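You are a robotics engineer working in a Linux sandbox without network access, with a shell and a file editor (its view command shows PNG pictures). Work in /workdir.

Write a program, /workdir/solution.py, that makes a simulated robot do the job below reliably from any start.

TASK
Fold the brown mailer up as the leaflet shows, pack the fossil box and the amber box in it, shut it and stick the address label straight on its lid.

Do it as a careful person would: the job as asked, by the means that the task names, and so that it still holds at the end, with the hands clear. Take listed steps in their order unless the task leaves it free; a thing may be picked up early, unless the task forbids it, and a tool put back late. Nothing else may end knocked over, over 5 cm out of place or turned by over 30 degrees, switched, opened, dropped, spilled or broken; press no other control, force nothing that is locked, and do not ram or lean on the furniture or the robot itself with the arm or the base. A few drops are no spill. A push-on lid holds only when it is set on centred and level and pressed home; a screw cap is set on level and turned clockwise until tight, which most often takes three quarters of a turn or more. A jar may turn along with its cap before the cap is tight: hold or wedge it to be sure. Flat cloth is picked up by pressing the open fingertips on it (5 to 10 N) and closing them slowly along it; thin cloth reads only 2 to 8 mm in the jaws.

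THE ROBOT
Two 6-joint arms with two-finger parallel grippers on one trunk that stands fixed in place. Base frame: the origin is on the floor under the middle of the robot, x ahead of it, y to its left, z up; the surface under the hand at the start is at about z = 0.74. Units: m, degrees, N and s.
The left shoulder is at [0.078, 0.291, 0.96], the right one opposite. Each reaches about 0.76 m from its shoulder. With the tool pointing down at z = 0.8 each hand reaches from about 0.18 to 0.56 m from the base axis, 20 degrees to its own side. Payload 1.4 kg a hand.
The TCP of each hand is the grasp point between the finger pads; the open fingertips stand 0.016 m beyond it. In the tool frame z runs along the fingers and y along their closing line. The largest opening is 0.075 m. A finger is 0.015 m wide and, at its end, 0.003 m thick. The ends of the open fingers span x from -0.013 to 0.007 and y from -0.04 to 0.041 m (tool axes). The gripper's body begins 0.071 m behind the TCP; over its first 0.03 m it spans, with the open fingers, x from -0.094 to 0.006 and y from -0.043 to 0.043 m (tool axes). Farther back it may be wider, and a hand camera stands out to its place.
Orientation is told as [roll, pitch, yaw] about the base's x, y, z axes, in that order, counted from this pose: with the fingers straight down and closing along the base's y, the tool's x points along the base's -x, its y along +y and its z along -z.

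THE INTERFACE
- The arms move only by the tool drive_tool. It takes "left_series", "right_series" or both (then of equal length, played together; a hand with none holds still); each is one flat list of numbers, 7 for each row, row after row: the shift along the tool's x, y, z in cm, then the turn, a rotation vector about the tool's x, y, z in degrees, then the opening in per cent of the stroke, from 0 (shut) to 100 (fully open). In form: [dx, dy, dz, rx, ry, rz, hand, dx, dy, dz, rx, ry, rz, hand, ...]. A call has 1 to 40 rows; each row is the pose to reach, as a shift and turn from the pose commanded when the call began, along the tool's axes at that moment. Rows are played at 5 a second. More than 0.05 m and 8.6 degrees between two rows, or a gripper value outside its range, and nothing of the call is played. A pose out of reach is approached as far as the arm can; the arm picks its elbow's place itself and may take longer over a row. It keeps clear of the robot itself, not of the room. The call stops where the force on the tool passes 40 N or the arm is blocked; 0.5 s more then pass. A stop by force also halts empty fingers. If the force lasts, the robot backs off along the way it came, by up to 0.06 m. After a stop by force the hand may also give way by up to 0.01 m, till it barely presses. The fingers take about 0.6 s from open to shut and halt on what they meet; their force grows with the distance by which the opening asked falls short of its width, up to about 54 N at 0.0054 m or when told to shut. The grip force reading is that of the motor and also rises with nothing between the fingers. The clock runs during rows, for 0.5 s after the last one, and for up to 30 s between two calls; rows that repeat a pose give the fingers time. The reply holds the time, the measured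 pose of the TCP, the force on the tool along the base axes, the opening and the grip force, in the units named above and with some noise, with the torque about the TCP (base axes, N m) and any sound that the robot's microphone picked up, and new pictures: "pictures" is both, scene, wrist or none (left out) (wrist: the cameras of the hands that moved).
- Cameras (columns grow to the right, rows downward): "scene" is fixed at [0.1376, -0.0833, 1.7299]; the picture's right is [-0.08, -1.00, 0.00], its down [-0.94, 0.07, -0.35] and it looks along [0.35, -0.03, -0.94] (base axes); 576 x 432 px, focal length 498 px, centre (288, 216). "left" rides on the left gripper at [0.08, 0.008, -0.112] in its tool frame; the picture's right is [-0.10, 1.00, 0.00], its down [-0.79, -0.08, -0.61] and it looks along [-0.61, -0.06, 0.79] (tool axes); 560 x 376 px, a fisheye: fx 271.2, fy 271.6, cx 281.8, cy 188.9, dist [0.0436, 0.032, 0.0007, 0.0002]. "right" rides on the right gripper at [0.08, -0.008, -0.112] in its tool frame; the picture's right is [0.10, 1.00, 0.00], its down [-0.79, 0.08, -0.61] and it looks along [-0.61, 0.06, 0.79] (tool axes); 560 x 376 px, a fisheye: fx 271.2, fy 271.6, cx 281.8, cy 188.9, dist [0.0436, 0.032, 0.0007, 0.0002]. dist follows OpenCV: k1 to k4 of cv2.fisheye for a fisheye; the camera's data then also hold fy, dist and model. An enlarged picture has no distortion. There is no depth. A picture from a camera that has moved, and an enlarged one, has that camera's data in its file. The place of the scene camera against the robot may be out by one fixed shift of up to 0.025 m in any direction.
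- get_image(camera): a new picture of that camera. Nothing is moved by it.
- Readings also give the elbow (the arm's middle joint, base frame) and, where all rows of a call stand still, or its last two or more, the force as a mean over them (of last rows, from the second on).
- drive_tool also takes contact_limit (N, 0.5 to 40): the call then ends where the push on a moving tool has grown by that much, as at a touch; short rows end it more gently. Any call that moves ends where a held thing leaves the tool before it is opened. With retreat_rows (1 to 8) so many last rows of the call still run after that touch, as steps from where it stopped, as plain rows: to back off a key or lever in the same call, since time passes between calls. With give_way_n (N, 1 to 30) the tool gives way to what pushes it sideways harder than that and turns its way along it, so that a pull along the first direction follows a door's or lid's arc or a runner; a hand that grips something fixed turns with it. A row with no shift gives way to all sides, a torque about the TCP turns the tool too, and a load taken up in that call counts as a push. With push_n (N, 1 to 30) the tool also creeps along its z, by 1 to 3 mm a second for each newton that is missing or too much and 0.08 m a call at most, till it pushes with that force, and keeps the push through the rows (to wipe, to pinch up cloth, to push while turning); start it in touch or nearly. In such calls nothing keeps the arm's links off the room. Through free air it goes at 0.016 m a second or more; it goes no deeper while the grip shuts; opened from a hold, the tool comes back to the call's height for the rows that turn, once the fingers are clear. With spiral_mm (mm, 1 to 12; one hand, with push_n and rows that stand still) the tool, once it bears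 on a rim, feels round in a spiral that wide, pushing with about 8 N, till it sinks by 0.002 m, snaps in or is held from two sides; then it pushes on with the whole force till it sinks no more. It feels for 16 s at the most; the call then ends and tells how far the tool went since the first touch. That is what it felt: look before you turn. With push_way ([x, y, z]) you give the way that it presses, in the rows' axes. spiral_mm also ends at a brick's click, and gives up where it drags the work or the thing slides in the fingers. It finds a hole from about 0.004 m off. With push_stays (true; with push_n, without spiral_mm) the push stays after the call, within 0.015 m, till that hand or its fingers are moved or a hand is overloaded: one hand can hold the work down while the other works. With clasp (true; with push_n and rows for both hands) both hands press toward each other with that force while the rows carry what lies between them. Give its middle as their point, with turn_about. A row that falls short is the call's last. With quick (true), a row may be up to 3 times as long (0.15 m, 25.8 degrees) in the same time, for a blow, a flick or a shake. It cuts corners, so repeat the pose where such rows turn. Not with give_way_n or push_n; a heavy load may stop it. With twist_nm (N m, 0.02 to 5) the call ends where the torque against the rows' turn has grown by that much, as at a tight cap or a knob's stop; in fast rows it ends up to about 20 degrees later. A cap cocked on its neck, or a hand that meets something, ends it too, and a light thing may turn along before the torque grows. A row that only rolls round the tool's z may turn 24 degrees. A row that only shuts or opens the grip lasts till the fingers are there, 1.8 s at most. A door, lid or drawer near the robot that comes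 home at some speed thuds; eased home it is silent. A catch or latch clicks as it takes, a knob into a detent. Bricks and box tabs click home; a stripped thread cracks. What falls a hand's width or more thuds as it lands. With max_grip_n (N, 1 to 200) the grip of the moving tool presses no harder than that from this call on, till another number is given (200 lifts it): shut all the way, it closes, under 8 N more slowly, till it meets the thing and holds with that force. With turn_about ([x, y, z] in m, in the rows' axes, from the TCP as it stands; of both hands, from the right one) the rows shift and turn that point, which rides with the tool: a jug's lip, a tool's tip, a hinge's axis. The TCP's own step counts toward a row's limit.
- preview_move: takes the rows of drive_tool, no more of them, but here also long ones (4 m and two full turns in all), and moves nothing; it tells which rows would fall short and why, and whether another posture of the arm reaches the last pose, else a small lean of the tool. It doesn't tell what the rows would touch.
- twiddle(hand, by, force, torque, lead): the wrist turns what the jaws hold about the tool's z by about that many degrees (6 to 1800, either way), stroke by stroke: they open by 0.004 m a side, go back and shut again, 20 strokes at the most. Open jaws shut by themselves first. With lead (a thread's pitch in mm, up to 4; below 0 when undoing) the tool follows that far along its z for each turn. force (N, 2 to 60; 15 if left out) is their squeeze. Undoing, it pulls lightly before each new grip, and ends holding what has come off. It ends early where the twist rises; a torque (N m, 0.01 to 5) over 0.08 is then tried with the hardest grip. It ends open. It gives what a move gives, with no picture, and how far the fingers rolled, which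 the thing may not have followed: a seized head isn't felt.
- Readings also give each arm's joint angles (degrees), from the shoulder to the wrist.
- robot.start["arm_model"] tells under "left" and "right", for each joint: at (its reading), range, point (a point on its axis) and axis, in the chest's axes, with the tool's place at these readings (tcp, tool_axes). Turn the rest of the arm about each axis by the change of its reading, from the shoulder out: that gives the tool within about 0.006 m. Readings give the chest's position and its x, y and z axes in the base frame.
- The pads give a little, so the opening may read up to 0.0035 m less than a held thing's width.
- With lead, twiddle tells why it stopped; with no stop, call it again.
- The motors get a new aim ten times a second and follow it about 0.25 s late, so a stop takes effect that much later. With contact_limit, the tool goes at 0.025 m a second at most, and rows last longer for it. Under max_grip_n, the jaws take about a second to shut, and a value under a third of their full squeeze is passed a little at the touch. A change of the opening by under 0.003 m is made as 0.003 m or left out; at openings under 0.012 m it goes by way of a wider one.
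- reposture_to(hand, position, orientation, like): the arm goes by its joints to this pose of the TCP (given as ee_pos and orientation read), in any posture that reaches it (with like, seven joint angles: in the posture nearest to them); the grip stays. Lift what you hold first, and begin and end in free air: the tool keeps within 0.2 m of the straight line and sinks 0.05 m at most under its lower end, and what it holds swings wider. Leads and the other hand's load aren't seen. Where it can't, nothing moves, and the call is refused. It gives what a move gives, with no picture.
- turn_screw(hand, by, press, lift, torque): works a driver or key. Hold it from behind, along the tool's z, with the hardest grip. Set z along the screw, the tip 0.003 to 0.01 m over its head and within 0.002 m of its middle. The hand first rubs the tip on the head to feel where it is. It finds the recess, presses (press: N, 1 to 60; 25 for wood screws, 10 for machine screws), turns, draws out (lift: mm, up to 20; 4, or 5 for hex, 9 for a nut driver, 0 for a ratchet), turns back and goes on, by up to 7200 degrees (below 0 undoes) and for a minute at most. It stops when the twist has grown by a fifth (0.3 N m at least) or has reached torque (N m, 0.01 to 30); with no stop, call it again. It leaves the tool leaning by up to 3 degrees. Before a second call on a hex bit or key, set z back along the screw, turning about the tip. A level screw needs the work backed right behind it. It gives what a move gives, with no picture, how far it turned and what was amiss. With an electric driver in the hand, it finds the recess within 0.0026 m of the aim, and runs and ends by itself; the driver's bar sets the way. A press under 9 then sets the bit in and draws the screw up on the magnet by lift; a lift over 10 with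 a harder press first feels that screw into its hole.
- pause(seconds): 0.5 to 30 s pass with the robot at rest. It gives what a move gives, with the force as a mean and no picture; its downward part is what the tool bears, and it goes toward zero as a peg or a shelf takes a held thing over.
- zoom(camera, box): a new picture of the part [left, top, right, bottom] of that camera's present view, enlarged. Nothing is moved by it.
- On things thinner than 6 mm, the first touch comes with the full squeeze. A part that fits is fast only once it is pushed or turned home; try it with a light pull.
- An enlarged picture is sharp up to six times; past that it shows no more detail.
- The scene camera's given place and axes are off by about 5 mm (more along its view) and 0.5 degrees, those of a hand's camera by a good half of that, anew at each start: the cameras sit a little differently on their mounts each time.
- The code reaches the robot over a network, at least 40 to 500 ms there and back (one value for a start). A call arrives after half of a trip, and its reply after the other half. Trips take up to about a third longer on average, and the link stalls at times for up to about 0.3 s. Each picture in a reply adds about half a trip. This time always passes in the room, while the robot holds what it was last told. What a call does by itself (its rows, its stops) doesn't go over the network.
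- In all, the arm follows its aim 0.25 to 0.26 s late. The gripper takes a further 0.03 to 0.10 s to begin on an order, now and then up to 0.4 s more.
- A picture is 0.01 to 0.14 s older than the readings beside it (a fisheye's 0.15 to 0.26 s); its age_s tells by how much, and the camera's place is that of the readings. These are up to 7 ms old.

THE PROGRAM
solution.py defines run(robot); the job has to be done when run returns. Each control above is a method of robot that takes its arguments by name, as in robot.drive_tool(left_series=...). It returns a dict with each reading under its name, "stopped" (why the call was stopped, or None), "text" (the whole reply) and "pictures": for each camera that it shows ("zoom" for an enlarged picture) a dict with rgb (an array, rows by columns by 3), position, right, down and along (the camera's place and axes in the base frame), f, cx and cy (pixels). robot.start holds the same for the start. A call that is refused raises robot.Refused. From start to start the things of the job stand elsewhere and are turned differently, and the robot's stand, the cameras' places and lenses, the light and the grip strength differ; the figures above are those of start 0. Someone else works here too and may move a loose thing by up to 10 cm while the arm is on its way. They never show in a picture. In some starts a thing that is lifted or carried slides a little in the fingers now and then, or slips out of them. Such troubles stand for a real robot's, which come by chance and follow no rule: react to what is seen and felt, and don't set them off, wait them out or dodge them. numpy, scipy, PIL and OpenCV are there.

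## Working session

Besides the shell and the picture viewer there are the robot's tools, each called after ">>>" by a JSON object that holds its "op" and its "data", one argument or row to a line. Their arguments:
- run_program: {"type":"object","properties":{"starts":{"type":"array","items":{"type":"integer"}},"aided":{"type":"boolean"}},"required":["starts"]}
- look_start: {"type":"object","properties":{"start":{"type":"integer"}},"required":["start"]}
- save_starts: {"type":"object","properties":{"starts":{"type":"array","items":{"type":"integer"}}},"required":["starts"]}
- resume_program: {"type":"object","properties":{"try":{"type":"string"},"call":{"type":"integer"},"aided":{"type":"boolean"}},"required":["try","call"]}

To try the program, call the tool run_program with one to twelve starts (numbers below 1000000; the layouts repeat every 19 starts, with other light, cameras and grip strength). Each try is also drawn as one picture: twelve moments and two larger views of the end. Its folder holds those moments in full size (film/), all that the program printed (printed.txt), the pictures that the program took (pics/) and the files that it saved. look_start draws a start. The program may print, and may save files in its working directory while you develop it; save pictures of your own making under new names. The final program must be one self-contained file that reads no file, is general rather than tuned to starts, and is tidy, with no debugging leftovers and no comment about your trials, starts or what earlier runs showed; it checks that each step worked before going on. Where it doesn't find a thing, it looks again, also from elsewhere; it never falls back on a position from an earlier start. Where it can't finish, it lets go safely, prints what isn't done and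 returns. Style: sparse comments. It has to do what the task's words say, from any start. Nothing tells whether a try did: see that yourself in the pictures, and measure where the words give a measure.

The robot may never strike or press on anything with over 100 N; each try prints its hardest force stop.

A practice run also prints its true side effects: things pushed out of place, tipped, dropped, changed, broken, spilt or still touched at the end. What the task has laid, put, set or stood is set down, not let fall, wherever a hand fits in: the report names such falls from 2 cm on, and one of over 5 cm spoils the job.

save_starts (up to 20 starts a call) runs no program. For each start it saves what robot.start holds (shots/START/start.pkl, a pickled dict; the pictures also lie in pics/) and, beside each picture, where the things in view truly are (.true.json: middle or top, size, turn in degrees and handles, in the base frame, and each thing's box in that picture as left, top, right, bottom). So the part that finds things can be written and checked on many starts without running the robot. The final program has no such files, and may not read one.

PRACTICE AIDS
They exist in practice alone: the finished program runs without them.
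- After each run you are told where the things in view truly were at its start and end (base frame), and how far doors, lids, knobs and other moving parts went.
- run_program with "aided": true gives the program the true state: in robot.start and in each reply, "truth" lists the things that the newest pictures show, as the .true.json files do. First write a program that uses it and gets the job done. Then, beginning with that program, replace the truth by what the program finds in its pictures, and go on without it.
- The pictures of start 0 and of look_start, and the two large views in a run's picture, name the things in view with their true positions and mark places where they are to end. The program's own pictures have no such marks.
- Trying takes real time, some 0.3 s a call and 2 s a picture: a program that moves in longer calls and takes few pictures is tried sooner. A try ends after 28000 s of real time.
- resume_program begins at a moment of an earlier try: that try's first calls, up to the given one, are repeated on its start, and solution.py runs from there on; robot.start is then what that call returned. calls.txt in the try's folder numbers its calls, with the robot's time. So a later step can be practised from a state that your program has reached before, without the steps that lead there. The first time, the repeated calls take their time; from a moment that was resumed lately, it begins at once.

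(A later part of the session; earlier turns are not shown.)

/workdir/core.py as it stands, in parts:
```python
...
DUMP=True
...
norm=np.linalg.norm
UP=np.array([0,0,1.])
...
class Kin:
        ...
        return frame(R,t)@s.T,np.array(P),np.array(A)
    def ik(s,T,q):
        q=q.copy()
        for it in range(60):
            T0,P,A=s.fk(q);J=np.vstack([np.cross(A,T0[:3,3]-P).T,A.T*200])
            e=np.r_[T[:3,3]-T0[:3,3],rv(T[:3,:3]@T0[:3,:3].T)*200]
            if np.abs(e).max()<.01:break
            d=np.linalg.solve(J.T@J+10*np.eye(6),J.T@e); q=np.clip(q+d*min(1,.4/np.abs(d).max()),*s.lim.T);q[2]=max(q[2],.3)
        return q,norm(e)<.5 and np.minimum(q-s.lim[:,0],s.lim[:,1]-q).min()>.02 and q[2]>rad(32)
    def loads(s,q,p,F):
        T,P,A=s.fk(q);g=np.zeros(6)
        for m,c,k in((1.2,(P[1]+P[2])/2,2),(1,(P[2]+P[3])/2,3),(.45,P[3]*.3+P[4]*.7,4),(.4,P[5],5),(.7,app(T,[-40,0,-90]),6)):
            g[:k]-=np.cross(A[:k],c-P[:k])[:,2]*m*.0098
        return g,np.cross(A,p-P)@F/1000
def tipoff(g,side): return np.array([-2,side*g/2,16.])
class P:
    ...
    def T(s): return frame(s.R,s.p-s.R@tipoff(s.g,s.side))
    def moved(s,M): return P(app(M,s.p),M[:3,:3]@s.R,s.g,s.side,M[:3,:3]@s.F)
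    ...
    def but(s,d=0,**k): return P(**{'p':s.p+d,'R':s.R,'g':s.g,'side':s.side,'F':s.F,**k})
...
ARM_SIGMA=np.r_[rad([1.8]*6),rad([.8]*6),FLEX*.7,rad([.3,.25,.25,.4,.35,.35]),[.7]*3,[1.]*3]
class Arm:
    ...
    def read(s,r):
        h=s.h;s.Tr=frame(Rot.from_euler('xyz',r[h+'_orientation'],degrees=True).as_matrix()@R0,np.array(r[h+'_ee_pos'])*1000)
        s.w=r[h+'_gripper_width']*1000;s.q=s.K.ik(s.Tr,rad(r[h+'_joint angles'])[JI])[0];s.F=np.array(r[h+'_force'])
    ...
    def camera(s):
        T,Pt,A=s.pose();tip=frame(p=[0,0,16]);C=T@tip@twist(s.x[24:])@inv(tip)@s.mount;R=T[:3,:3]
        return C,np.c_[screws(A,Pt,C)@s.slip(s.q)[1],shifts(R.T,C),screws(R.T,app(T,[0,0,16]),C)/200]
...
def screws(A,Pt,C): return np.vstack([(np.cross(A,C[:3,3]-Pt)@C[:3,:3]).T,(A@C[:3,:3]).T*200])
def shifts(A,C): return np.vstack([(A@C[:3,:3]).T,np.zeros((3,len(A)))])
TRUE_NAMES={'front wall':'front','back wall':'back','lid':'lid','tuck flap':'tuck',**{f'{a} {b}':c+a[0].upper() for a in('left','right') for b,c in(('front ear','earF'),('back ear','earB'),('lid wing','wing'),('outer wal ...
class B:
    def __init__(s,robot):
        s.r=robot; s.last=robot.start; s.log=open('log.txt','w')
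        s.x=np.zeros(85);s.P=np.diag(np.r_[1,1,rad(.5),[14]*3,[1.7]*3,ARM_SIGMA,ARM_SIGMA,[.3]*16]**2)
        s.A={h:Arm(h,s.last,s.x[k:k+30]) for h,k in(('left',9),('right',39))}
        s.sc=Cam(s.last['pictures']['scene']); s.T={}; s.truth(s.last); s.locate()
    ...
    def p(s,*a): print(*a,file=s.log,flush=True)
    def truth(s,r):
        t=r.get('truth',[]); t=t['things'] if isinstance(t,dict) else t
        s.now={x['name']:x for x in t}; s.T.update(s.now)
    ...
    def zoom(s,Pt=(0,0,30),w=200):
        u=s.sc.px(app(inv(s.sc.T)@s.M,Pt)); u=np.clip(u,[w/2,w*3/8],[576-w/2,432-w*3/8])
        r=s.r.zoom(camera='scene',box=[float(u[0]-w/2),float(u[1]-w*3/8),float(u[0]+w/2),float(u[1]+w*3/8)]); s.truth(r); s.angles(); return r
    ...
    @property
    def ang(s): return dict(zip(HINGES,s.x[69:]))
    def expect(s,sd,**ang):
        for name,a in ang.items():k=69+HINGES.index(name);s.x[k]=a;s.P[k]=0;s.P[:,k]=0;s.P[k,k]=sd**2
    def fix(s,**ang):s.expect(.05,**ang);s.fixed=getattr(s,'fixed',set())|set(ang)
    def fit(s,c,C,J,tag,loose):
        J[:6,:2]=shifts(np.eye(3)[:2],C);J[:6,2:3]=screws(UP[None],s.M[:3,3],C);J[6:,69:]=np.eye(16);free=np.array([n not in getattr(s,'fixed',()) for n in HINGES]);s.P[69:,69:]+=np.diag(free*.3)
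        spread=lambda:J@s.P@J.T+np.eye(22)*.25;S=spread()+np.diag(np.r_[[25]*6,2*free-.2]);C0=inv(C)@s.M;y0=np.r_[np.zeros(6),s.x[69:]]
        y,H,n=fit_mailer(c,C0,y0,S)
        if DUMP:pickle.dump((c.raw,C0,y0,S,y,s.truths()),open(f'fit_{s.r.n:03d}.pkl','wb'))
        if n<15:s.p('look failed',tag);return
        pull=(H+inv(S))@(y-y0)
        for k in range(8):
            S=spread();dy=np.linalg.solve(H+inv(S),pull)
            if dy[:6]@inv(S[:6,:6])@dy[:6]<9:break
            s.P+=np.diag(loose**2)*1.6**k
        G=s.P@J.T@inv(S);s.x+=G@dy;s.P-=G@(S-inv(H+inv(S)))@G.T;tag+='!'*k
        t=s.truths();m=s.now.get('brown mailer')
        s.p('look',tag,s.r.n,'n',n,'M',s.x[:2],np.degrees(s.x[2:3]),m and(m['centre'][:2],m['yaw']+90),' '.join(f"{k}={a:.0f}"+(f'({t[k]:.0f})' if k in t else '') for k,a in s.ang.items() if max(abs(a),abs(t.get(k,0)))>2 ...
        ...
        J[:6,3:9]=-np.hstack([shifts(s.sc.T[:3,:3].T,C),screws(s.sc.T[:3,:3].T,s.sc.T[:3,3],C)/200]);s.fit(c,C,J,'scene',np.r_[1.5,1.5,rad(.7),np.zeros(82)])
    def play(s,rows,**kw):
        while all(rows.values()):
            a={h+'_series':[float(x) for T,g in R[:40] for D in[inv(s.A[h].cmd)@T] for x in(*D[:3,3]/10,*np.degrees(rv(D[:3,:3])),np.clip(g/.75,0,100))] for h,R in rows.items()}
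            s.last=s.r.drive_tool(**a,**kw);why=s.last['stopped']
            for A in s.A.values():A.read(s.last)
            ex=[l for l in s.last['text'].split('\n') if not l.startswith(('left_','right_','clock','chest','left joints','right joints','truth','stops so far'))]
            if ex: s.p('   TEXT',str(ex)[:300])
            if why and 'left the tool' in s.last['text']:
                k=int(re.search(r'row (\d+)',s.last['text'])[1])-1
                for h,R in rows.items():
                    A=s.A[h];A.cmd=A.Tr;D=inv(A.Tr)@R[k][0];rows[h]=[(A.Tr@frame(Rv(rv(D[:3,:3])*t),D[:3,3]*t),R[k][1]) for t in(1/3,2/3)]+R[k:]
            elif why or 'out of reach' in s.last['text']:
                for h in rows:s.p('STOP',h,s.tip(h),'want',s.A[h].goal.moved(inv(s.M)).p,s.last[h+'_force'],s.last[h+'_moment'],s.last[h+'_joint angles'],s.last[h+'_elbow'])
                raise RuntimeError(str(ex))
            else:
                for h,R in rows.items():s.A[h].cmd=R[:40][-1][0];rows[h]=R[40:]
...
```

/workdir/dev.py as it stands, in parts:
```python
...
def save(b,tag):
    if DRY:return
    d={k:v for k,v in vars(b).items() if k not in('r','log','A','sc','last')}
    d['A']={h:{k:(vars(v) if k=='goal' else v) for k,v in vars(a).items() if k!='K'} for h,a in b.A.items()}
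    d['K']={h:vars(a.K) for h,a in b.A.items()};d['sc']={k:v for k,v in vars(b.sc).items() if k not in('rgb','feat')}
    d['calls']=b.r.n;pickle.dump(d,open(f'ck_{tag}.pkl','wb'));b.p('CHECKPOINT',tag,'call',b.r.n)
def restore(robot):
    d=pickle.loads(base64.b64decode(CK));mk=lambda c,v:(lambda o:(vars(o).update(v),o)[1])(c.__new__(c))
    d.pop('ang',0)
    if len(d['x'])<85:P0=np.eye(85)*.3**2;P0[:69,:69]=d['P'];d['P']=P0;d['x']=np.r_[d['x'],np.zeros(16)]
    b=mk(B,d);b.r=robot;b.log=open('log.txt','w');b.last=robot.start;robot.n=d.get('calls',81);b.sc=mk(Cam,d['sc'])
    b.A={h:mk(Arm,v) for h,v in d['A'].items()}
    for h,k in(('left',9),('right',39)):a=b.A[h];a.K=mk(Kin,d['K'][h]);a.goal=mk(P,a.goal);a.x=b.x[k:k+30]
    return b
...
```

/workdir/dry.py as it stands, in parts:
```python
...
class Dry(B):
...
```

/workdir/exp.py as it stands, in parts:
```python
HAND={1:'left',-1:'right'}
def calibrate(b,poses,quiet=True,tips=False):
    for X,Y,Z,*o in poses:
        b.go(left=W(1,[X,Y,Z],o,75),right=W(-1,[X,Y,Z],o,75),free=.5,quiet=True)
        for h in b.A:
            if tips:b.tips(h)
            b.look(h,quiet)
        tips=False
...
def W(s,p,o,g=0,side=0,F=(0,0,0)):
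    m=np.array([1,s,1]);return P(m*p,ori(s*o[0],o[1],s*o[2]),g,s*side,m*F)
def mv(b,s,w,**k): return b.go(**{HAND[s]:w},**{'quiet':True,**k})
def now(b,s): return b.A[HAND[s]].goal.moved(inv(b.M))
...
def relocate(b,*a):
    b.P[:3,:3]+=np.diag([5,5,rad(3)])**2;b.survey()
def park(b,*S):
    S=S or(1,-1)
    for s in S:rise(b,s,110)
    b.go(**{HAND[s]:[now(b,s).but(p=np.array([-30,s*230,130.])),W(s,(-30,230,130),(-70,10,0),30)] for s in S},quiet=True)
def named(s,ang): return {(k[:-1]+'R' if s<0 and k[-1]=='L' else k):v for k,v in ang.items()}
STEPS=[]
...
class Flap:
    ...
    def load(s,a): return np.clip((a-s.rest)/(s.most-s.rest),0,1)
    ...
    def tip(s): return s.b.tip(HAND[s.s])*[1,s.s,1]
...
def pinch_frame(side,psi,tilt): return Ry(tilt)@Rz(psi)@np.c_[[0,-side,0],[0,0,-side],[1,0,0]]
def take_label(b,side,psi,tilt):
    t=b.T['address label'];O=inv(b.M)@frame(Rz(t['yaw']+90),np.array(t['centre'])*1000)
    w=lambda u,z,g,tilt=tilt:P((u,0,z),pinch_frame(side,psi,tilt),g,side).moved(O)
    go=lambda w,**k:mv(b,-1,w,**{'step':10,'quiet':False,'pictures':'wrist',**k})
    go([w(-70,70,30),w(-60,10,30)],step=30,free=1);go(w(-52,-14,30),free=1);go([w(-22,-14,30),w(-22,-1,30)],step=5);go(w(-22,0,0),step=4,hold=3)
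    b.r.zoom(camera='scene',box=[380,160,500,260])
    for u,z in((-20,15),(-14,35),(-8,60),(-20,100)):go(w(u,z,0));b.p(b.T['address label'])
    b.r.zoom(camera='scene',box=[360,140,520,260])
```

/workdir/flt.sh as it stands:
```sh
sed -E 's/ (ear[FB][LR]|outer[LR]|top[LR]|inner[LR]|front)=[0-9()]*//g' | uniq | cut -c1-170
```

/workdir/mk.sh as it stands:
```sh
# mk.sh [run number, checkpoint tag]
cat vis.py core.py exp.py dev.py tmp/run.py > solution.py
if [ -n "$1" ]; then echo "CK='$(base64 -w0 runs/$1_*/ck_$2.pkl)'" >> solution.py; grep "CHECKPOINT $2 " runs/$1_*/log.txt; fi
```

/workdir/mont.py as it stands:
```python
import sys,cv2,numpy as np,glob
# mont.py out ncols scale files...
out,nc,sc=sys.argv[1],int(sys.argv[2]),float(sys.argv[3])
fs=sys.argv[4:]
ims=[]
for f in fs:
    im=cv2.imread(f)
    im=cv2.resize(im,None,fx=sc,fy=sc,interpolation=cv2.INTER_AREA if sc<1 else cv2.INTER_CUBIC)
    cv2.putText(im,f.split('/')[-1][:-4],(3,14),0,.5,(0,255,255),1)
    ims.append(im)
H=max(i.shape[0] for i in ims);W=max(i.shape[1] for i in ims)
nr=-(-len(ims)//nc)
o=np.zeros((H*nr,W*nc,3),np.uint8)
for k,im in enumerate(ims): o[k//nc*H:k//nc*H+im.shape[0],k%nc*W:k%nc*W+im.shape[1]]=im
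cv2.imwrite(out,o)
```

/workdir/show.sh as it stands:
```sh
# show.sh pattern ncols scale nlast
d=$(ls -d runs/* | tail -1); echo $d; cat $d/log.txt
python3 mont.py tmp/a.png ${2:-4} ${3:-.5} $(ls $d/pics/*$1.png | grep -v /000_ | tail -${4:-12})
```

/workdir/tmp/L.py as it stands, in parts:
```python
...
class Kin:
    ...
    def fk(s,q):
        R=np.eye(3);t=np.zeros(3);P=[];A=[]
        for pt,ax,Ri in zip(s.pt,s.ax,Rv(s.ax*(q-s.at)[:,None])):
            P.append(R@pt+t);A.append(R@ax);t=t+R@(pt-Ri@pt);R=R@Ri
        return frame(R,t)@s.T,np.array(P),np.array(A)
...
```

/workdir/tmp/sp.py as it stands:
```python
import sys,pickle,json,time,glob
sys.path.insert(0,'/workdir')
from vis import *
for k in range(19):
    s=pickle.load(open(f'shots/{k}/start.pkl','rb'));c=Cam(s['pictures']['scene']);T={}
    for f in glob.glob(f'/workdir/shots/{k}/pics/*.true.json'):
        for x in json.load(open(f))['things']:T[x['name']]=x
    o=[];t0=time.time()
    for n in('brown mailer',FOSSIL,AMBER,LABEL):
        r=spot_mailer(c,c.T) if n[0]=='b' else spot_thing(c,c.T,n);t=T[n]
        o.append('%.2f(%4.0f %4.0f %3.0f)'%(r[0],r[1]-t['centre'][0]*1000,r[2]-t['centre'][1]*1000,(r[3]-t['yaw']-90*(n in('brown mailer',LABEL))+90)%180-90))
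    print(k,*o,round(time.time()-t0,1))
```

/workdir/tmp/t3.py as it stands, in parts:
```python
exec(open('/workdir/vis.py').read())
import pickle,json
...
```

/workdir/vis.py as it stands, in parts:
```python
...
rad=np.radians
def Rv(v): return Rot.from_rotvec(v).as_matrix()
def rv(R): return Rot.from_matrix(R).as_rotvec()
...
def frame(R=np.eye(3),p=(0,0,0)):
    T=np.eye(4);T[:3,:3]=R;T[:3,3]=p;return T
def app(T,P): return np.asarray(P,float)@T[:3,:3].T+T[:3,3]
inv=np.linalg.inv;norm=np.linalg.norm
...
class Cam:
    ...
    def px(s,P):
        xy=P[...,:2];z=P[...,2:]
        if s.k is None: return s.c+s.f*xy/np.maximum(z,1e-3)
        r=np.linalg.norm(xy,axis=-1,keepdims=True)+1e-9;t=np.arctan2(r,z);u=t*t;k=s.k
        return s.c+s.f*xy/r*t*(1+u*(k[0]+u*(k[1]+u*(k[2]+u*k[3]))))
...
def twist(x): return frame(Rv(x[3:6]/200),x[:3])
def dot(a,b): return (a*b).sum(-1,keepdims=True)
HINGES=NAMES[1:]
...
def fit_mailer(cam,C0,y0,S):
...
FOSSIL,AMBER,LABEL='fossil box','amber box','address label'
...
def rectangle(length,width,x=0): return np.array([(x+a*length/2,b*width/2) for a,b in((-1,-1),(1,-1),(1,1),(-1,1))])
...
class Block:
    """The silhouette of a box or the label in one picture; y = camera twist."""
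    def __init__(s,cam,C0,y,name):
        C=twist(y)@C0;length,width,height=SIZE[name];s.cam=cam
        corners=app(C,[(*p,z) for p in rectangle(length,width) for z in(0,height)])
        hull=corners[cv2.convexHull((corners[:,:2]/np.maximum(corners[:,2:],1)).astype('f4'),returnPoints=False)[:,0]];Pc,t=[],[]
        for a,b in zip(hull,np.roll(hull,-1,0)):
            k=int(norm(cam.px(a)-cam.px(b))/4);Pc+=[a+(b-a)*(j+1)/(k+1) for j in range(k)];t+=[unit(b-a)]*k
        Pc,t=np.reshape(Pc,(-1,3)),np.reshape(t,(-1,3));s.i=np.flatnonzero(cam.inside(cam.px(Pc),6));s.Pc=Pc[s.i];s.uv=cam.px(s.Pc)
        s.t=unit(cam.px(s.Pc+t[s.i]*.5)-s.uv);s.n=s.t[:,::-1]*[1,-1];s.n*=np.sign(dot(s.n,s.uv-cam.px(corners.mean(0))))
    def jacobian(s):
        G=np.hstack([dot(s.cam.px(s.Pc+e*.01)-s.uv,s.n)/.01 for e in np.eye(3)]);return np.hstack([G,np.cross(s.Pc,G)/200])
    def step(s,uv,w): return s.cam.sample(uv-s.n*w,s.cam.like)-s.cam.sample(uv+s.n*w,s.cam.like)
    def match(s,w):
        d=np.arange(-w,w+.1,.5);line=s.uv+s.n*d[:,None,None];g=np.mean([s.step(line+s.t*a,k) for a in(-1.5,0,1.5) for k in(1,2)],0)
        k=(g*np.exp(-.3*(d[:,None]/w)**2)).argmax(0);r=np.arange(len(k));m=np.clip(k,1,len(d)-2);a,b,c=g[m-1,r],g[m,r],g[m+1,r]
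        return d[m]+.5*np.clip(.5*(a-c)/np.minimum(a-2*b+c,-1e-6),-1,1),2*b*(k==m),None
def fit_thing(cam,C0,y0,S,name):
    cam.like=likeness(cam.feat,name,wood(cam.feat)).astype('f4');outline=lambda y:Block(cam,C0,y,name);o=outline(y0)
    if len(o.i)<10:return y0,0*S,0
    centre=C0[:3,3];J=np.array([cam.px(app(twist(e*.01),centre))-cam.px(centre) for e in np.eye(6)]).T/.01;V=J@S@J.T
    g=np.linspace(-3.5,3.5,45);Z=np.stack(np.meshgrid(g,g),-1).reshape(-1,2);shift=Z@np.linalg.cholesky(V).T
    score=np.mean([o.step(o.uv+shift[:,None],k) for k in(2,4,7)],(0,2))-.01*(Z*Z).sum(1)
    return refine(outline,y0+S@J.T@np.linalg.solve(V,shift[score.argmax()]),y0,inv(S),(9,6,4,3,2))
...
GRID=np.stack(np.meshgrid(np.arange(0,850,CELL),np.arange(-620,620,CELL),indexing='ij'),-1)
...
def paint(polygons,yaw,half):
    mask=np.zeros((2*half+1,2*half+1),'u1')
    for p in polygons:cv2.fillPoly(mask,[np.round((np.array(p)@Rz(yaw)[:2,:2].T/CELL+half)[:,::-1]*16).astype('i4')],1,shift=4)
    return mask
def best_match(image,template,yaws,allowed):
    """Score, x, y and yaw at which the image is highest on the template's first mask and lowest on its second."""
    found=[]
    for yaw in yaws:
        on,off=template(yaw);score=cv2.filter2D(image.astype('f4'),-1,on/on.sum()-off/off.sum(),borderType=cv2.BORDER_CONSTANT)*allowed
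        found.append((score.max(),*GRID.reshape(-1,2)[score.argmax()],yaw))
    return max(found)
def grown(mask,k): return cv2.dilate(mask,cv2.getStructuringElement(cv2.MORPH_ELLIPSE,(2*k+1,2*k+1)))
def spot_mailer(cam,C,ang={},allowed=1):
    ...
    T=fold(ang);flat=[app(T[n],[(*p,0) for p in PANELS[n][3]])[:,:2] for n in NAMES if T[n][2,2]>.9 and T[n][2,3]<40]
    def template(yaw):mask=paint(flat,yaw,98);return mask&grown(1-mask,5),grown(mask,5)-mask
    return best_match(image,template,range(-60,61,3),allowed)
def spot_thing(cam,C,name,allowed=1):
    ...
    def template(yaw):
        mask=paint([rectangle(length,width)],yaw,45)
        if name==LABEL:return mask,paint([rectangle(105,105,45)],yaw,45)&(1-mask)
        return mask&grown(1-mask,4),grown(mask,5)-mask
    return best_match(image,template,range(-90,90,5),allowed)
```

```bash
cd /workdir; python3 - <<'E'
s=open('/workdir/vis.py').read()
a=s.index('def best_match');b=s.index('def grown')
s=s[:a]+'''def best_match(template,yaws,allowed):
    """Score, x, y and yaw of the best place for a template, which yields pairs of an image and a mask to average it over."""
    found=[]
    for yaw in yaws:
        score=sum(cv2.filter2D(image.astype('f4'),-1,mask/mask.sum(),borderType=cv2.BORDER_CONSTANT) for image,mask in template(yaw))*allowed
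        found.append((score.max(),*GRID.reshape(-1,2)[score.argmax()],yaw))
    return max(found)
'''+s[b:]
s=s.replace("return mask&grown(1-mask,5),grown(mask,5)-mask\n    return best_match(image,template","return(image,mask&grown(1-mask,5)),(-image,grown(mask,5)-mask)\n    return best_match(template")
s=s.replace('''        mask=paint([rectangle(length,width)],yaw,45)
        if name==LABEL:return mask,paint([rectangle(105,105,45)],yaw,45)&(1-mask)
        return mask&grown(1-mask,4),grown(mask,5)-mask
    return best_match(image,template,''','''        mask=paint([rectangle(length,width)],yaw,55)
        if name!=LABEL:return(image,mask&grown(1-mask,4)),(-image,grown(mask,5)-mask)
        feeder=paint([rectangle(105,105,45)],yaw,55)|mask
        return(image*.7,mask),(-image*.7,feeder-mask),(-abs(image)*.7,grown(feeder,20)-grown(feeder,9))
    return best_match(template,''')
open('/workdir/vis.py','w').write(s)
s=open('/workdir/core.py').read()
s=s.replace("s.x=np.zeros(85);s.P=np.diag(np.r_[1,1,rad(.5),[14]*3,[1.7]*3,ARM_SIGMA,ARM_SIGMA,[.3]*16]**2)","s.x=np.zeros(88);s.P=np.diag(np.r_[1,1,rad(.5),[14]*3,[1.7]*3,ARM_SIGMA,ARM_SIGMA,[.3]*16,1,1,1]**2)")
s=s.replace("s.x[69:]","s.x[69:85]")
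a=s.index("    def fit(s,c,C,J,tag,loose):");b=s.index("    def play(s,rows")
s=s[:a]+'''    def place(s,name):
        return frame(Rv(UP*s.x[87]),[*s.x[85:87],FOOT[name]]) if name else s.M
    def assume(s,k,values,sd):
        k=np.arange(k,k+len(values));s.x[k]=values;s.P[k]=0;s.P[:,k]=0;s.P[k,k]=np.square(sd)
    def fit(s,c,C,Jc,tag,loose,thing):
        O=s.place(thing);k=85 if thing else 0;n=6 if thing else 22;J=np.zeros((22,88));J[:6]=Jc;J[6:,69:85]=np.eye(16);J=J[:n]
        J[:6,k:k+2]=shifts(np.eye(3)[:2],C);J[:6,k+2:k+3]=screws(UP[None],O[:3,3],C)
        free=np.array([n not in getattr(s,'fixed',()) for n in HINGES]);s.P[69:85,69:85]+=np.diag(free*.3)
        spread=lambda:J@s.P@J.T+np.eye(n)*.25;S=spread()+np.diag(np.r_[[25]*6,2*free-.2][:n]);C0=inv(C)@O;y0=np.r_[np.zeros(6),s.x[69:85]][:n]
        y,H,hits=fit_thing(c,C0,y0,S,thing) if thing else fit_mailer(c,C0,y0,S)
        if DUMP:pickle.dump((c.raw,C0,y0,S,y,thing or s.truths()),open(f'fit_{s.r.n:03d}.pkl','wb'))
        if hits<15:s.p('look failed',tag);return 0
        pull=(H+inv(S))@(y-y0)
        for i in range(8):
            S=spread();dy=np.linalg.solve(H+inv(S),pull)
            if dy[:6]@inv(S[:6,:6])@dy[:6]<9:break
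            s.P+=np.diag(loose**2)*1.6**i
        G=s.P@J.T@inv(S);s.x+=G@dy;s.P-=G@(S-inv(H+inv(S)))@G.T;tag+='!'*i
        t=s.truths();m=s.now.get(thing or 'brown mailer')
        s.p('look',tag,s.r.n,'n',hits,thing or 'M',s.x[k:k+2],np.degrees(s.x[k+2:k+3]),m and(m['centre'][:2],m['yaw']+90),'' if thing else ' '.join(f"{k}={a:.0f}"+(f'({t[k]:.0f})' if k in t else '') for k,a in s.ang.items() if max(abs(a),abs(t.get(k,0)))>2.5))
        return hits
    def truths(s): return {TRUE_NAMES[k[13:]]:x['now'] for k,x in s.now.items() if k[13:] in TRUE_NAMES and 'now' in x}
    def look(s,h,thing=None):
        a=s.A[h];k=9+30*(h=='right');r=s.r.get_image(camera=h);s.truth(r);old=s.tip(h);loose=np.zeros(88);loose[k:k+30]=ARM_SIGMA*np.repeat([.05,.1,.2,.7,.3],6)
        C,Ja=a.camera();J=np.zeros((6,88));J[:,k:k+30]=-Ja;hits=s.fit(Cam(r['pictures'][h]),C,J,h,loose,thing)
        s.p('    moved',s.tip(h)-old);return hits
    def scene(s): return s.sc.T@twist(s.x[3:9])
    def survey(s,thing=None):
        w=130 if thing else 260;u=np.clip(s.sc.px(app(inv(s.scene())@s.place(thing),(0,0,0) if thing else(40,0,30))),[w/2,w*3/8],[576-w/2,432-w*3/8])
        r=s.r.zoom(camera='scene',box=[float(v) for v in(*(u-[w/2,w*3/8]),*(u+[w/2,w*3/8]))]);s.truth(r);c=Cam(r['pictures']['zoom'])
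        C=s.scene()@inv(s.sc.T)@c.T;J=np.zeros((6,88));loose=np.zeros(88);k=85 if thing else 0;loose[k:k+3]=1.5,1.5,rad(.7)
        J[:,3:9]=-np.hstack([shifts(s.sc.T[:3,:3].T,C),screws(s.sc.T[:3,:3].T,s.sc.T[:3,3],C)/200]);return s.fit(c,C,J,'scene',loose,thing)
    def find(s,name,allowed=1):
        score,x,y,yaw=spot_thing(Cam(s.r.get_image(camera='scene')['pictures']['scene']),s.scene(),name,allowed);s.p('find',name,score,x,y,yaw)
        s.assume(85,[x,y,rad(yaw)],[6,6,rad(5)]);return s.survey(name)
'''+s[b:]
open('/workdir/core.py','w').write(s)
s=open('/workdir/dev.py').read()
s=s.replace("if len(d['x'])<85:P0=np.eye(85)*.3**2;P0[:69,:69]=d['P'];d['P']=P0;d['x']=np.r_[d['x'],np.zeros(16)]","n=len(d['x']);P0=np.eye(88)*.3**2;P0[:n,:n]=d['P'];d['P']=P0;d['x']=np.r_[d['x'],np.zeros(88-n)]")
open('/workdir/dev.py','w').write(s)
s=open('/workdir/exp.py').read()
s=s.replace("b.look(h,quiet)","b.look(h)")
a=s.index("def take_label")
s=s[:a]+'''def take_label(b,side,psi,tilt):
    b.find(LABEL,(GRID[...,1]<-100)&(GRID[...,0]>250))
    w=lambda u,z,g,tilt=tilt:P((u,0,z),pinch_frame(side,psi,tilt),g,side).moved(inv(b.M)@b.place(LABEL))
    def go(w,**k):mv(b,-1,w,**{'step':10,'pictures':'wrist',**k});b.p('  tip',app(inv(b.place(LABEL))@b.M,b.tip('right')),b.T.get(LABEL))
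    go([w(-70,90,34),w(-70,40,34)],step=30,free=1);b.look('right',LABEL);go(w(-58,-12,34),free=1);b.look('right',LABEL)
    go([w(-26,-12,34),w(-26,-6,34)],step=5,free=1);b.look('right',LABEL)
    go([w(-25,-1,16),w(-25,1,0)],step=4,hold=3)
    b.r.zoom(camera='scene',box=[380,160,500,260])
    for u,z in((-23,15),(-16,35),(-8,60),(-20,100)):go(w(u,z,0))
    b.r.zoom(camera='scene',box=[360,140,520,260])
'''
open('/workdir/exp.py','w').write(s)
E
python3 tmp/sp.py | cut -c1-3,64-
cat > tmp/run.py <<'E'
def main(robot):
    b=restore(robot);b.expect(2,lid=91,tuck=88);b.fix(lid=91,tuck=88,wingL=92,wingR=92);park(b);relocate(b)
    take_label(b,-1,20,35);save(b,'u')
E
bash mk.sh 070 t
```

```text
0 0.12(  -9   14   5) 2.0
1 1.95( -12   19   6) 2.0
2 0.05(-351  616  81) 2.0
3 1.81(  10    9  -5) 2.0
4 0.84(  57  714 -82) 2.0
5 0.08(  -7    1   5) 2.0
6 0.88(-257  617  69) 2.1
7 0.84(  16  489 -37) 2.0
8 0.99(  -3    4  -1) 2.0
9 1.92(  -4   20   5) 2.0
10 0.79( 176  599  -1) 2.0
11 1.03(  -7    7   3) 2.0
12 1.16(   3   14   2) 2.0
13 0.90(  12   -4  -3) 2.1
14 0.78( -76  563 -61) 2.0
15 1.12( -15   10  -1) 2.0
16 0.90( -39  573 -83) 1.9
17 0.91(-342  623  61) 1.9
18 0.83(   3    6   4) 2.0
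CHECKPOINT t call 366
```

>>> {"op": "resume_program", "data": {
  "try": "runs/070_start15",
  "call": 366,
  "aided": true
}}

```text
start 15: the program ran to its end; ended at 908 s after 6 calls; force stops 0; side effects: none; picture: runs/072_start15/film.png
truly, at the start (base frame, m): brown mailer middle [0.359, -0.015, 0.741], turned -81.0 degrees; fossil box middle [0.484, 0.263, 0.753], turned -87.0 degrees; brown mailer inside top [0.363, -0.015, 0.743], turned -81.0 degrees; amber box middle [0.388, 0.258, 0.753], turned -87.0 degrees; address label middle [0.444, -0.408, 0.815], turned -64.0 degrees; brown mailer right front ear middle [0.295, -0.133, 0.741], turned to -0.0 degrees (shut 90.0, open 0.0); brown mailer left inner wall middle [0.33, 0.163, 0.741], turned to 0.0 degrees (shut 90.0, open 0.0); brown mailer right outer wall middle [0.378, -0.129, 0.741], turned to -0.0 degrees (shut 90.0, open 0.0); brown mailer left wall top middle [0.335, 0.131, 0.741], turned to 0.0 degrees (shut 90.0, open 0.0); brown mailer right wall top middle [0.383, -0.162, 0.741], turned to 0.0 degrees (shut 90.0, open 0.0); brown mailer left outer wall middle [0.341, 0.099, 0.741], turned to -0.0 degrees (shut 90.0, open 0.0); brown mailer front wall middle [0.277, -0.028, 0.741], turned to 0.0 degrees (shut 90.0, open 0.0); brown mailer right inner wall middle [0.388, -0.194, 0.741], turned to 0.0 degrees (shut 90.0, open 0.0); swap tray middle [0.436, 0.26, 0.746], turned -87.0 degrees; brown mailer left back ear middle [0.423, 0.103, 0.741], turned to 0.0 degrees (shut 90.0, open 0.0); brown mailer right back ear middle [0.457, -0.107, 0.741], turned to 0.0 degrees (shut 90.0, open 0.0)
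truly, at the end (base frame, m): address label middle [0.444, -0.408, 0.815], turned -64.0 degrees; swap tray middle [0.436, 0.26, 0.746], turned -87.0 degrees; brown mailer right wall top middle [0.369, -0.122, 0.801], turned to 82.2 degrees (shut 90.0, open 0.0); brown mailer right outer wall middle [0.368, -0.125, 0.771], turned to 89.6 degrees (shut 90.0, open 0.0); brown mailer left wall top middle [0.391, 0.042, 0.801], turned to 81.4 degrees (shut 90.0, open 0.0); brown mailer right lid wing middle [0.371, -0.113, 0.777], turned to 91.4 degrees (shut 90.0, open 0.0); brown mailer left outer wall middle [0.392, 0.046, 0.771], turned to 89.6 degrees (shut 90.0, open 0.0); brown mailer left inner wall middle [0.391, 0.039, 0.773], turned to 97.9 degrees (shut 90.0, open 0.0); label feeder middle [0.485, -0.388, 0.777], turned -64.0 degrees; brown mailer lid middle [0.38, -0.04, 0.798], turned to 91.4 degrees (shut 90.0, open 0.0); brown mailer front wall middle [0.326, -0.032, 0.771], turned to 89.2 degrees (shut 90.0, open 0.0); brown mailer back wall middle [0.433, -0.047, 0.771], turned to 91.2 degrees (shut 90.0, open 0.0)
truly, parts that move: brown mailer right front ear turns from 90 (shut) to 0 (open) degrees: -0 at the start, -0 to 89.5 on the way, 89.5 at the end; brown mailer left inner wall turns from 90 (shut) to 0 (open) degrees: 0 at the start, 0 to 97.9 on the way, 97.9 at the end; brown mailer right outer wall turns from 90 (shut) to 0 (open) degrees: -0 at the start, -0 to 89.6 on the way, 89.6 at the end; brown mailer left wall top turns from 90 (shut) to 0 (open) degrees: 0 at the start, 0 to 81.4 on the way, 81.4 at the end; brown mailer right wall top turns from 90 (shut) to 0 (open) degrees: 0 at the start, 0 to 82.2 on the way, 82.2 at the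 end; brown mailer left outer wall turns from 90 (shut) to 0 (open) degrees: -0 at the start, -0 to 89.6 on the way, 89.6 at the end; brown mailer front wall turns from 90 (shut) to 0 (open) degrees: 0 at the start, 0 to 89.2 on the way, 89.2 at the end; brown mailer right inner wall turns from 90 (shut) to 0 (open) degrees: 0 at the start, 0 to 97.1 on the way, 97.1 at the end
[('main', 746), ('take_label', 712), ('go', 711), ('mv', 498), ('go', 450)] RuntimeError(('IK', 'right', '', array([  51.2, -285. ,  150. ]), array([-12. ,  42.4,  69.4,  88. ,  64.1, -52.6])))
```

```bash
cd /workdir; cat runs/072_start15/log.txt; python3 - <<'E'
exec(open('/workdir/dry.py').read())
np.set_printoptions(precision=3)
for k in(15,3):
  b=Dry(k)
  for h in b.A:
    K=b.A[h].K;T,Pt,A=K.fk(rad([0,0,90,0,90,0]));print(h,Pt.round(1).tolist(),A.round(3).tolist(),T.round(3).tolist())
E
```

```text
look scene 370 n 170 M [381.9 -39.1] [-8.3] ([0.38, -0.04], -8.0) front=89(89) back=89(91) lid=91(91) tuck=88(88) earFL=90 earBL=90 wingL=92(92) outerL=90(90) topL=82(81) innerL=98(98) earFR=90 earBR=90 wingR=92(91) outerR=90(90) topR=82(82) innerR=98(97)
find address label 0.85017896 414 -305 85
look scene 372 n 34 address label [ 422.6 -305.1] [89.2] ([0.444, -0.408], 26.0) 
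left [[60.0, 300.0, 919.1], [80.0, 300.0, 960.0], [79.9, 300.0, 1224.0], [324.9, 299.9, 1284.0], [398.9, 300.0, 1323.6], [434.2, 300.0, 1284.0]] [[0.0, 0.0, -1.0], [-0.0, 1.0, 0.0], [-0.0, 1.0, 0.0], [-0.0, 1.0, 0.0], [-0.0, -0.0, 1.0], [-1.0, -0.0, -0.0]] [[0.0, -0.0, 1.0, 565.218], [-0.0, 1.0, 0.0, 300.012], [-1.0, -0.0, 0.0, 1240.12], [0.0, 0.0, 0.0, 1.0]]
right [[60.0, -300.0, 919.1], [79.9, -300.0, 960.0], [80.0, -300.0, 1224.0], [325.0, -299.9, 1284.0], [398.9, -300.0, 1323.5], [434.3, -300.0, 1284.0]] [[0.0, 0.0, 1.0], [-0.0, 1.0, 0.0], [-0.0, 1.0, 0.0], [-0.0, 1.0, -0.0], [-0.0, -0.0, -1.0], [1.0, 0.0, -0.0]] [[0.0, -0.0, 1.0, 565.274], [-0.0, 1.0, 0.0, -299.946], [-1.0, -0.0, 0.0, 1240.081], [0.0, 0.0, 0.0, 1.0]]
left [[60.0, 300.0, 919.1], [80.0, 300.0, 960.0], [80.0, 299.9, 1224.0], [325.0, 300.0, 1284.0], [398.9, 300.0, 1323.6], [434.3, 299.9, 1284.1]] [[0.0, 0.0, -1.0], [0.0, 1.0, 0.0], [0.0, 1.0, 0.0], [0.0, 1.0, 0.0], [-0.0, -0.0, 1.0], [-1.0, 0.0, -0.0]] [[0.0, 0.0, 1.0, 565.226], [-0.0, 1.0, -0.0, 299.928], [-1.0, -0.0, 0.0, 1239.984], [0.0, 0.0, 0.0, 1.0]]
right [[60.0, -300.0, 919.1], [80.0, -299.9, 960.0], [80.0, -300.0, 1224.0], [325.0, -299.9, 1284.0], [399.0, -300.0, 1323.5], [434.3, -300.0, 1284.0]] [[0.0, 0.0, 1.0], [-0.0, 1.0, 0.0], [-0.0, 1.0, 0.0], [-0.0, 1.0, 0.0], [-0.0, -0.0, -1.0], [1.0, 0.0, -0.0]] [[-0.0, -0.0, 1.0, 565.308], [-0.0, 1.0, 0.0, -299.937], [-1.0, -0.0, -0.0, 1239.995], [0.0, 0.0, 0.0, 1.0]]
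```

```bash
cd /workdir; python3 - <<'E'
s=open('/workdir/core.py').read()
a=s.index("    def ik(s,T,q):");b=s.index("    def loads")
s=s[:a]+'''    def solve(s,T):
        """Joint angles for tool poses, in closed form."""
        T0,pt,ax=s.fk(rad([0,0,90,0,90,0]));centre=np.array([pt[4,0],*pt[5,1:]]);upper,fore=(pt[2:4]-pt[1:3])[:,::2]@[1,1j]
        w=T[...,:3,:3]@app(inv(T0),centre)+T[...,:3,3]-pt[0];heading=np.arctan2(w[...,1],w[...,0])
        x,z=(Rv(-UP*heading[...,None]).reshape(T[...,:3,:3].shape)@T[...,:3,k,None] for k in(0,2));x,z=x[...,0],z[...,0]
        pitch=np.arctan2(-z[...,2],z[...,0]);down=np.stack([-np.sin(pitch),0*pitch,-np.cos(pitch)],-1)
        d=np.hypot(w[...,0],w[...,1])+1j*w[...,2]-(pt[1]-pt[0])[::2]@[1,1j]-(centre[0]-pt[3,0])*np.exp(-1j*pitch)
        bend=np.arccos(np.clip((abs(d)**2-abs(upper)**2-abs(fore)**2)/2/abs(upper*fore),-1,1))
        q2=np.angle(upper/d*(1+abs(fore/upper)*np.exp(-1j*bend)));q3=bend-np.angle(upper/fore)
        return np.stack([heading*ax[0,2],q2,q3+np.pi/2,pitch-q2-q3,np.pi/2+np.arcsin(np.clip(z[...,1],-1,1))*ax[4,2],np.arctan2(dot(np.cross(down,x),z),dot(down,x))[...,0]*ax[5,0]],-1)
    def room(s,q):
        """Degrees left to the nearest joint limit or the stretched elbow."""
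        return np.degrees(np.minimum(np.minimum(q-s.lim[:,0],s.lim[:,1]-q).min(-1),q[...,2]-rad(31)))
    def ik(s,T,q=None):
        q=s.solve(T) if q is None else q.copy()
        for it in range(60):
            T0,P,A=s.fk(q);J=np.vstack([np.cross(A,T0[:3,3]-P).T,A.T*200])
            e=np.r_[T[:3,3]-T0[:3,3],rv(T[:3,:3]@T0[:3,:3].T)*200]
            if np.abs(e).max()<.01:break
            d=np.linalg.solve(J.T@J+10*np.eye(6),J.T@e); q=np.clip(q+d*min(1,.4/np.abs(d).max()),*s.lim.T);q[2]=max(q[2],.3)
        return q,norm(e)<.5 and s.room(q)>1
'''+s[b:]
open('/workdir/core.py','w').write(s)
s=open('/workdir/exp.py').read()
s=s.replace("def named(s,ang)",'''def arc(b,s,w):
    """Waypoints to w that are evenly spaced in the joints."""
    A=b.A[HAND[s]];q=A.K.solve(w.moved(b.M).T());path=[inv(b.M)@A.K.fk(A.qt+(q-A.qt)*t)[0] for t in np.arange(1,6)/6]
    return [w.but(p=app(T,tipoff(w.g,w.side)),R=T[:3,:3]) for T in path]+[w]
def aside(b,*S):
    b.go(**{HAND[s]:arc(b,s,W(s,(200,560,950),(30,15,0),40).moved(inv(b.M))) for s in S},quiet=True)
def named(s,ang)''')
s=s.replace("    b.find(LABEL,","    aside(b,-1);b.find(LABEL,").replace("go([w(-70,90,34),w(-70,40,34)],step=30,free=1)","go(arc(b,-1,w(-70,90,34))+[w(-70,40,34)],step=30,free=1)")
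open('/workdir/exp.py','w').write(s)
E
python3 - <<'E'
exec(open('/workdir/dry.py').read())
b=Dry(15)
for h in b.A:
    K=b.A[h].K;Q=rad([[20,30,100,-30,60,40],[-50,60,60,70,140,-100],[10,-10,130,80,20,110]]);T=np.array([K.fk(q)[0] for q in Q])
    print(np.degrees(K.solve(T)-Q).round(2).tolist(),np.degrees(K.solve(T[0])),K.room(K.solve(T)))
print(np.degrees(b.A['left'].K.solve(W(1,(200,560,950),(30,15,0),40).T())))
E
bash mk.sh 070 t
```

```text
[[0.0, -0.0, 0.0, -0.0, 0.0, 0.0], [0.0, 0.0, 0.0, -0.01, 0.0, 0.01], [0.0, -0.0, -0.01, 0.0, 0.0, 0.01]] [ 20.  30. 100. -30.  60.  40.] [58. 18.  8.]
[[0.01, -0.01, 0.0, 0.01, 0.01, 0.0], [0.0, 0.01, -0.01, -0.0, -0.0, -0.0], [-0.0, 0.02, -0.02, 0.03, 0.0, -0.02]] [ 20.  30. 100. -30.  60.  40.] [58. 18.  8.]
[-62.4   0.3 106.8  60.1  82.  -31.5]
CHECKPOINT t call 366
```

>>> {"op": "resume_program", "data": {
  "try": "runs/070_start15",
  "call": 366,
  "aided": true
}}

```text
start 15: the program ran to its end; ended at 917 s after 9 calls; force stops 0; side effects: none; picture: runs/073_start15/film.png
truly, at the start (base frame, m): brown mailer middle [0.359, -0.015, 0.741], turned -81.0 degrees; fossil box middle [0.484, 0.263, 0.753], turned -87.0 degrees; brown mailer inside top [0.363, -0.015, 0.743], turned -81.0 degrees; amber box middle [0.388, 0.258, 0.753], turned -87.0 degrees; address label middle [0.444, -0.408, 0.815], turned -64.0 degrees; brown mailer right front ear middle [0.295, -0.133, 0.741], turned to -0.0 degrees (shut 90.0, open 0.0); brown mailer left inner wall middle [0.33, 0.163, 0.741], turned to 0.0 degrees (shut 90.0, open 0.0); brown mailer right outer wall middle [0.378, -0.129, 0.741], turned to -0.0 degrees (shut 90.0, open 0.0); brown mailer left wall top middle [0.335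, 0.131, 0.741], turned to 0.0 degrees (shut 90.0, open 0.0); brown mailer right wall top middle [0.383, -0.162, 0.741], turned to 0.0 degrees (shut 90.0, open 0.0); brown mailer left outer wall middle [0.341, 0.099, 0.741], turned to -0.0 degrees (shut 90.0, open 0.0); brown mailer front wall middle [0.277, -0.028, 0.741], turned to 0.0 degrees (shut 90.0, open 0.0); brown mailer right inner wall middle [0.388, -0.194, 0.741], turned to 0.0 degrees (shut 90.0, open 0.0); swap tray middle [0.436, 0.26, 0.746], turned -87.0 degrees; brown mailer left back ear middle [0.423, 0.103, 0.741], turned to 0.0 degrees (shut 90.0, open 0.0); brown mailer right back ear middle [0.457, -0.107, 0.741], turned to 0.0 degrees (shut 90.0, open 0.0)
truly, at the end (base frame, m): brown mailer middle [0.38, -0.04, 0.741], turned -98.0 degrees; address label middle [0.444, -0.408, 0.815], turned -64.0 degrees; label feeder middle [0.485, -0.388, 0.777], turned -64.0 degrees; swap tray middle [0.436, 0.26, 0.746], turned -87.0 degrees; brown mailer left wall top middle [0.391, 0.042, 0.801], turned to 81.4 degrees (shut 90.0, open 0.0); brown mailer left outer wall middle [0.392, 0.046, 0.771], turned to 89.6 degrees (shut 90.0, open 0.0); brown mailer left inner wall middle [0.391, 0.039, 0.773], turned to 97.9 degrees (shut 90.0, open 0.0); brown mailer lid middle [0.38, -0.04, 0.798], turned to 91.4 degrees (shut 90.0, open 0.0); brown mailer front wall middle [0.326, -0.032, 0.771], turned to 89.2 degrees (shut 90.0, open 0.0); brown mailer back wall middle [0.433, -0.047, 0.771], turned to 91.2 degrees (shut 90.0, open 0.0); brown mailer right wall top middle [0.369, -0.122, 0.801], turned to 82.2 degrees (shut 90.0, open 0.0); brown mailer right outer wall middle [0.368, -0.125, 0.771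], turned to 89.6 degrees (shut 90.0, open 0.0); yellow t-shirt middle [0.656, -0.575, 0.785], its own corners (two of the hem, then the upper outer ends) [[0.654, -0.638, 0.747], [0.651, -0.586, 0.746], [0.752, -0.519, 0.746], [0.573, -0.624, 0.746]], the middle of its top edge [0.68, -0.522, 0.761], 16% lying open; brown mailer right lid wing middle [0.371, -0.113, 0.777], turned to 91.4 degrees (shut 90.0, open 0.0); washing trug middle [0.66, -0.577, 0.775], turned -90.0 degrees
truly, parts that move: brown mailer right front ear turns from 90 (shut) to 0 (open) degrees: -0 at the start, -0 to 89.5 on the way, 89.5 at the end; brown mailer left inner wall turns from 90 (shut) to 0 (open) degrees: 0 at the start, 0 to 97.9 on the way, 97.9 at the end; brown mailer right outer wall turns from 90 (shut) to 0 (open) degrees: -0 at the start, -0 to 89.6 on the way, 89.6 at the end; brown mailer left wall top turns from 90 (shut) to 0 (open) degrees: 0 at the start, 0 to 81.4 on the way, 81.4 at the end; brown mailer right wall top turns from 90 (shut) to 0 (open) degrees: 0 at the start, 0 to 82.2 on the way, 82.2 at the end; brown mailer left outer wall turns from 90 (shut) to 0 (open) degrees: -0 at the start, -0 to 89.6 on the way, 89.6 at the end; brown mailer front wall turns from 90 (shut) to 0 (open) degrees: 0 at the start, 0 to 89.2 on the way, 89.2 at the end; brown mailer right inner wall turns from 90 (shut) to 0 (open) degrees: 0 at the start, 0 to 97.1 on the way, 97.1 at the end
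[('main', 765), ('take_label', 731), ('look', 419), ('fit', 404), ('fit_thing', 242), ('cholesky', 897), ('_raise_linalgerror_nonposdef', 166)] LinAlgError('Matrix is not positive definite')
```

```bash
cd /workdir; bash show.sh '' 4 .6 12 | bash flt.sh | grep -v '   t '
```

```text
runs/073_start15
look scene 370 n 173 M [381.8 -39.2] [-8.3] ([0.38, -0.04], -8.0) back=89(91) lid=91(91) tuck=88(88) wingL=92(92) wingR=92(91)
find address label 1.055192 441 -407 25
look scene!!!!!!! 373 n 152 address label [ 428.8 -401.1] [25.2] ([0.444, -0.408], 26.0) 
  tip [-72.1   0.2  39.9] {'name': 'address label', 'centre': [0.444, -0.408, 0.815], 'size': [0.07, 0.075, 0.0], 'yaw': -64.0, 'tilt': 0, 'foot_top_z': [0.814, 0.816]}
```

View /workdir/tmp/a.png

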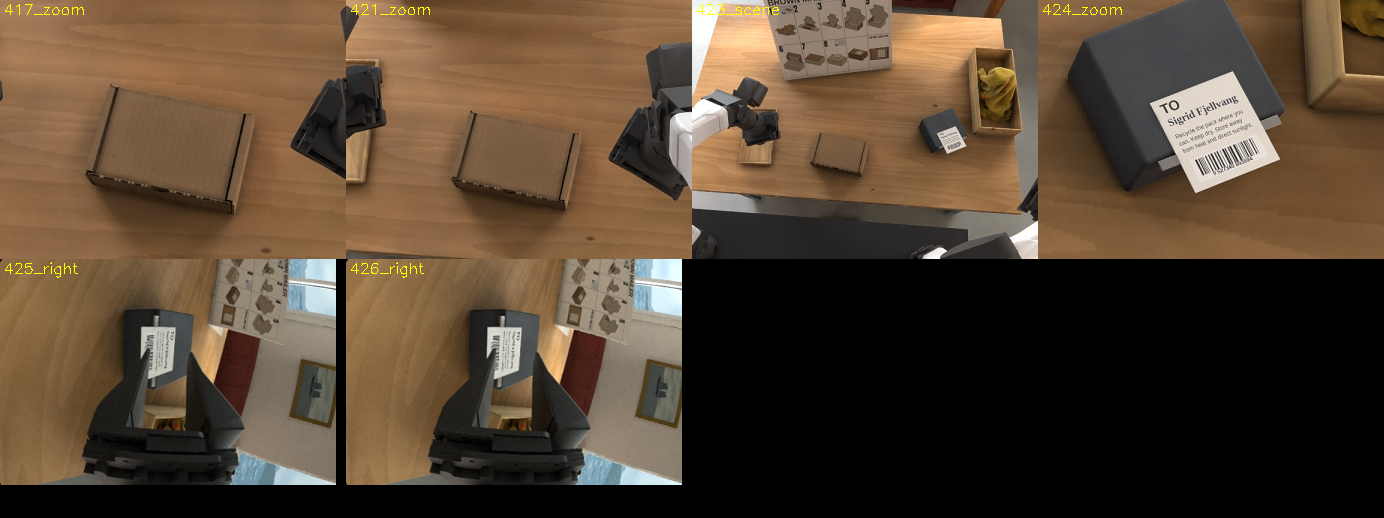

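```bash
cd /workdir; cat > tmp/vt.py <<'E'
import sys,pickle,glob
sys.path.insert(0,'/workdir')
from vis import *
np.set_printoptions(precision=1,suppress=True,linewidth=200)
run=sorted(glob.glob('runs/'+sys.argv[1]+'*'))[-1];sc=float(sys.argv[2]);ims=[]
for n in sys.argv[3:]:
    raw,C0,y0,S,y,name=pickle.load(open(f'{run}/fit_{int(n):03d}.pkl','rb'));c=Cam(raw);y,H,k=fit_thing(c,C0,y0,S,name);print(n,y,k,np.sqrt(np.diag(S)),np.sqrt(np.diag(inv(H+inv(S)))))
    im=cv2.resize(c.rgb[:,:,::-1],None,fx=sc,fy=sc)
    for yy,col in((y0,(0,0,255)),(y,(0,255,0))):
        for u in Block(c,C0,yy,name).uv:cv2.circle(im,tuple(np.round((u+.5)*sc-.5).astype(int)),1,col,-1)
    ims.append(cv2.copyMakeBorder(im,0,int(432*sc)+1-im.shape[0],0,0,0))
cv2.imwrite('tmp/a.png',np.hstack(ims))
E
python3 tmp/vt.py 073 1.2 373
```

```text
373 [ -1.7  11.1 -11.    2.1   0.   -0.9] 152 [28.8 24.4 10.4  5.   8.  17.1] [5.8 7.  2.6 1.4 1.2 0.6]
```

View /workdir/tmp/a.png

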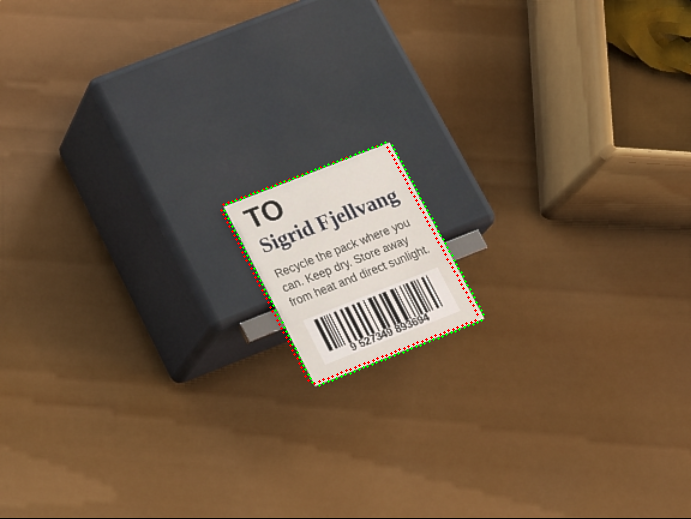

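```bash
cd /workdir; python3 - <<'E'
s=open('/workdir/vis.py').read()
s=s.replace('''in one picture; y = camera twist."""''','''in one picture; y = camera twist (6) and the edges' bloom."""''')
s=s.replace("s.n*=np.sign(dot(s.n,s.uv-cam.px(corners.mean(0))))","s.n*=np.sign(dot(s.n,s.uv-cam.px(corners.mean(0))));s.bloom=3*y[6]*s.n")
s=s.replace("return np.hstack([G,np.cross(s.Pc,G)/200])","return np.c_[G,np.cross(s.Pc,G)/200,np.full(len(G),3)]")
s=s.replace("line=s.uv+s.n*d[:,None,None]","line=s.uv+s.bloom+s.n*d[:,None,None]")
s=s.replace("for e in np.eye(6)]).T/.01","for e in np.eye(7)]).T/.01")
open('/workdir/vis.py','w').write(s)
s=open('/workdir/core.py').read()
s=s.replace("n=6 if thing else 22;J=np.zeros((22,88));J[:6]=Jc;J[6:,69:85]=np.eye(16);J=J[:n]","n=7 if thing else 22;J=np.zeros((n,88));J[:6]=Jc;y0=np.zeros(n);extra=np.r_[[25.]*6,np.zeros(n-6)]")
s=s.replace("s.P[69:85,69:85]+=np.diag(free*.3)\n","\n        if not thing:J[6:,69:85]=np.eye(16);y0[6:]=s.x[69:85];extra[6:]=2*free-.2;s.P[69:85,69:85]+=np.diag(free*.3)\n")
s=s.replace("S=spread()+np.diag(np.r_[[25]*6,2*free-.2][:n]);C0=inv(C)@O;y0=np.r_[np.zeros(6),s.x[69:85]][:n]","S=spread()+np.diag(extra);C0=inv(C)@O")
s=s.replace("@G.T;tag+='!'*i","@G.T;s.P=(s.P+s.P.T)/2;tag+='!'*i")
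open('/workdir/core.py','w').write(s)
E
bash mk.sh 070 t
```

```text
CHECKPOINT t call 366
```

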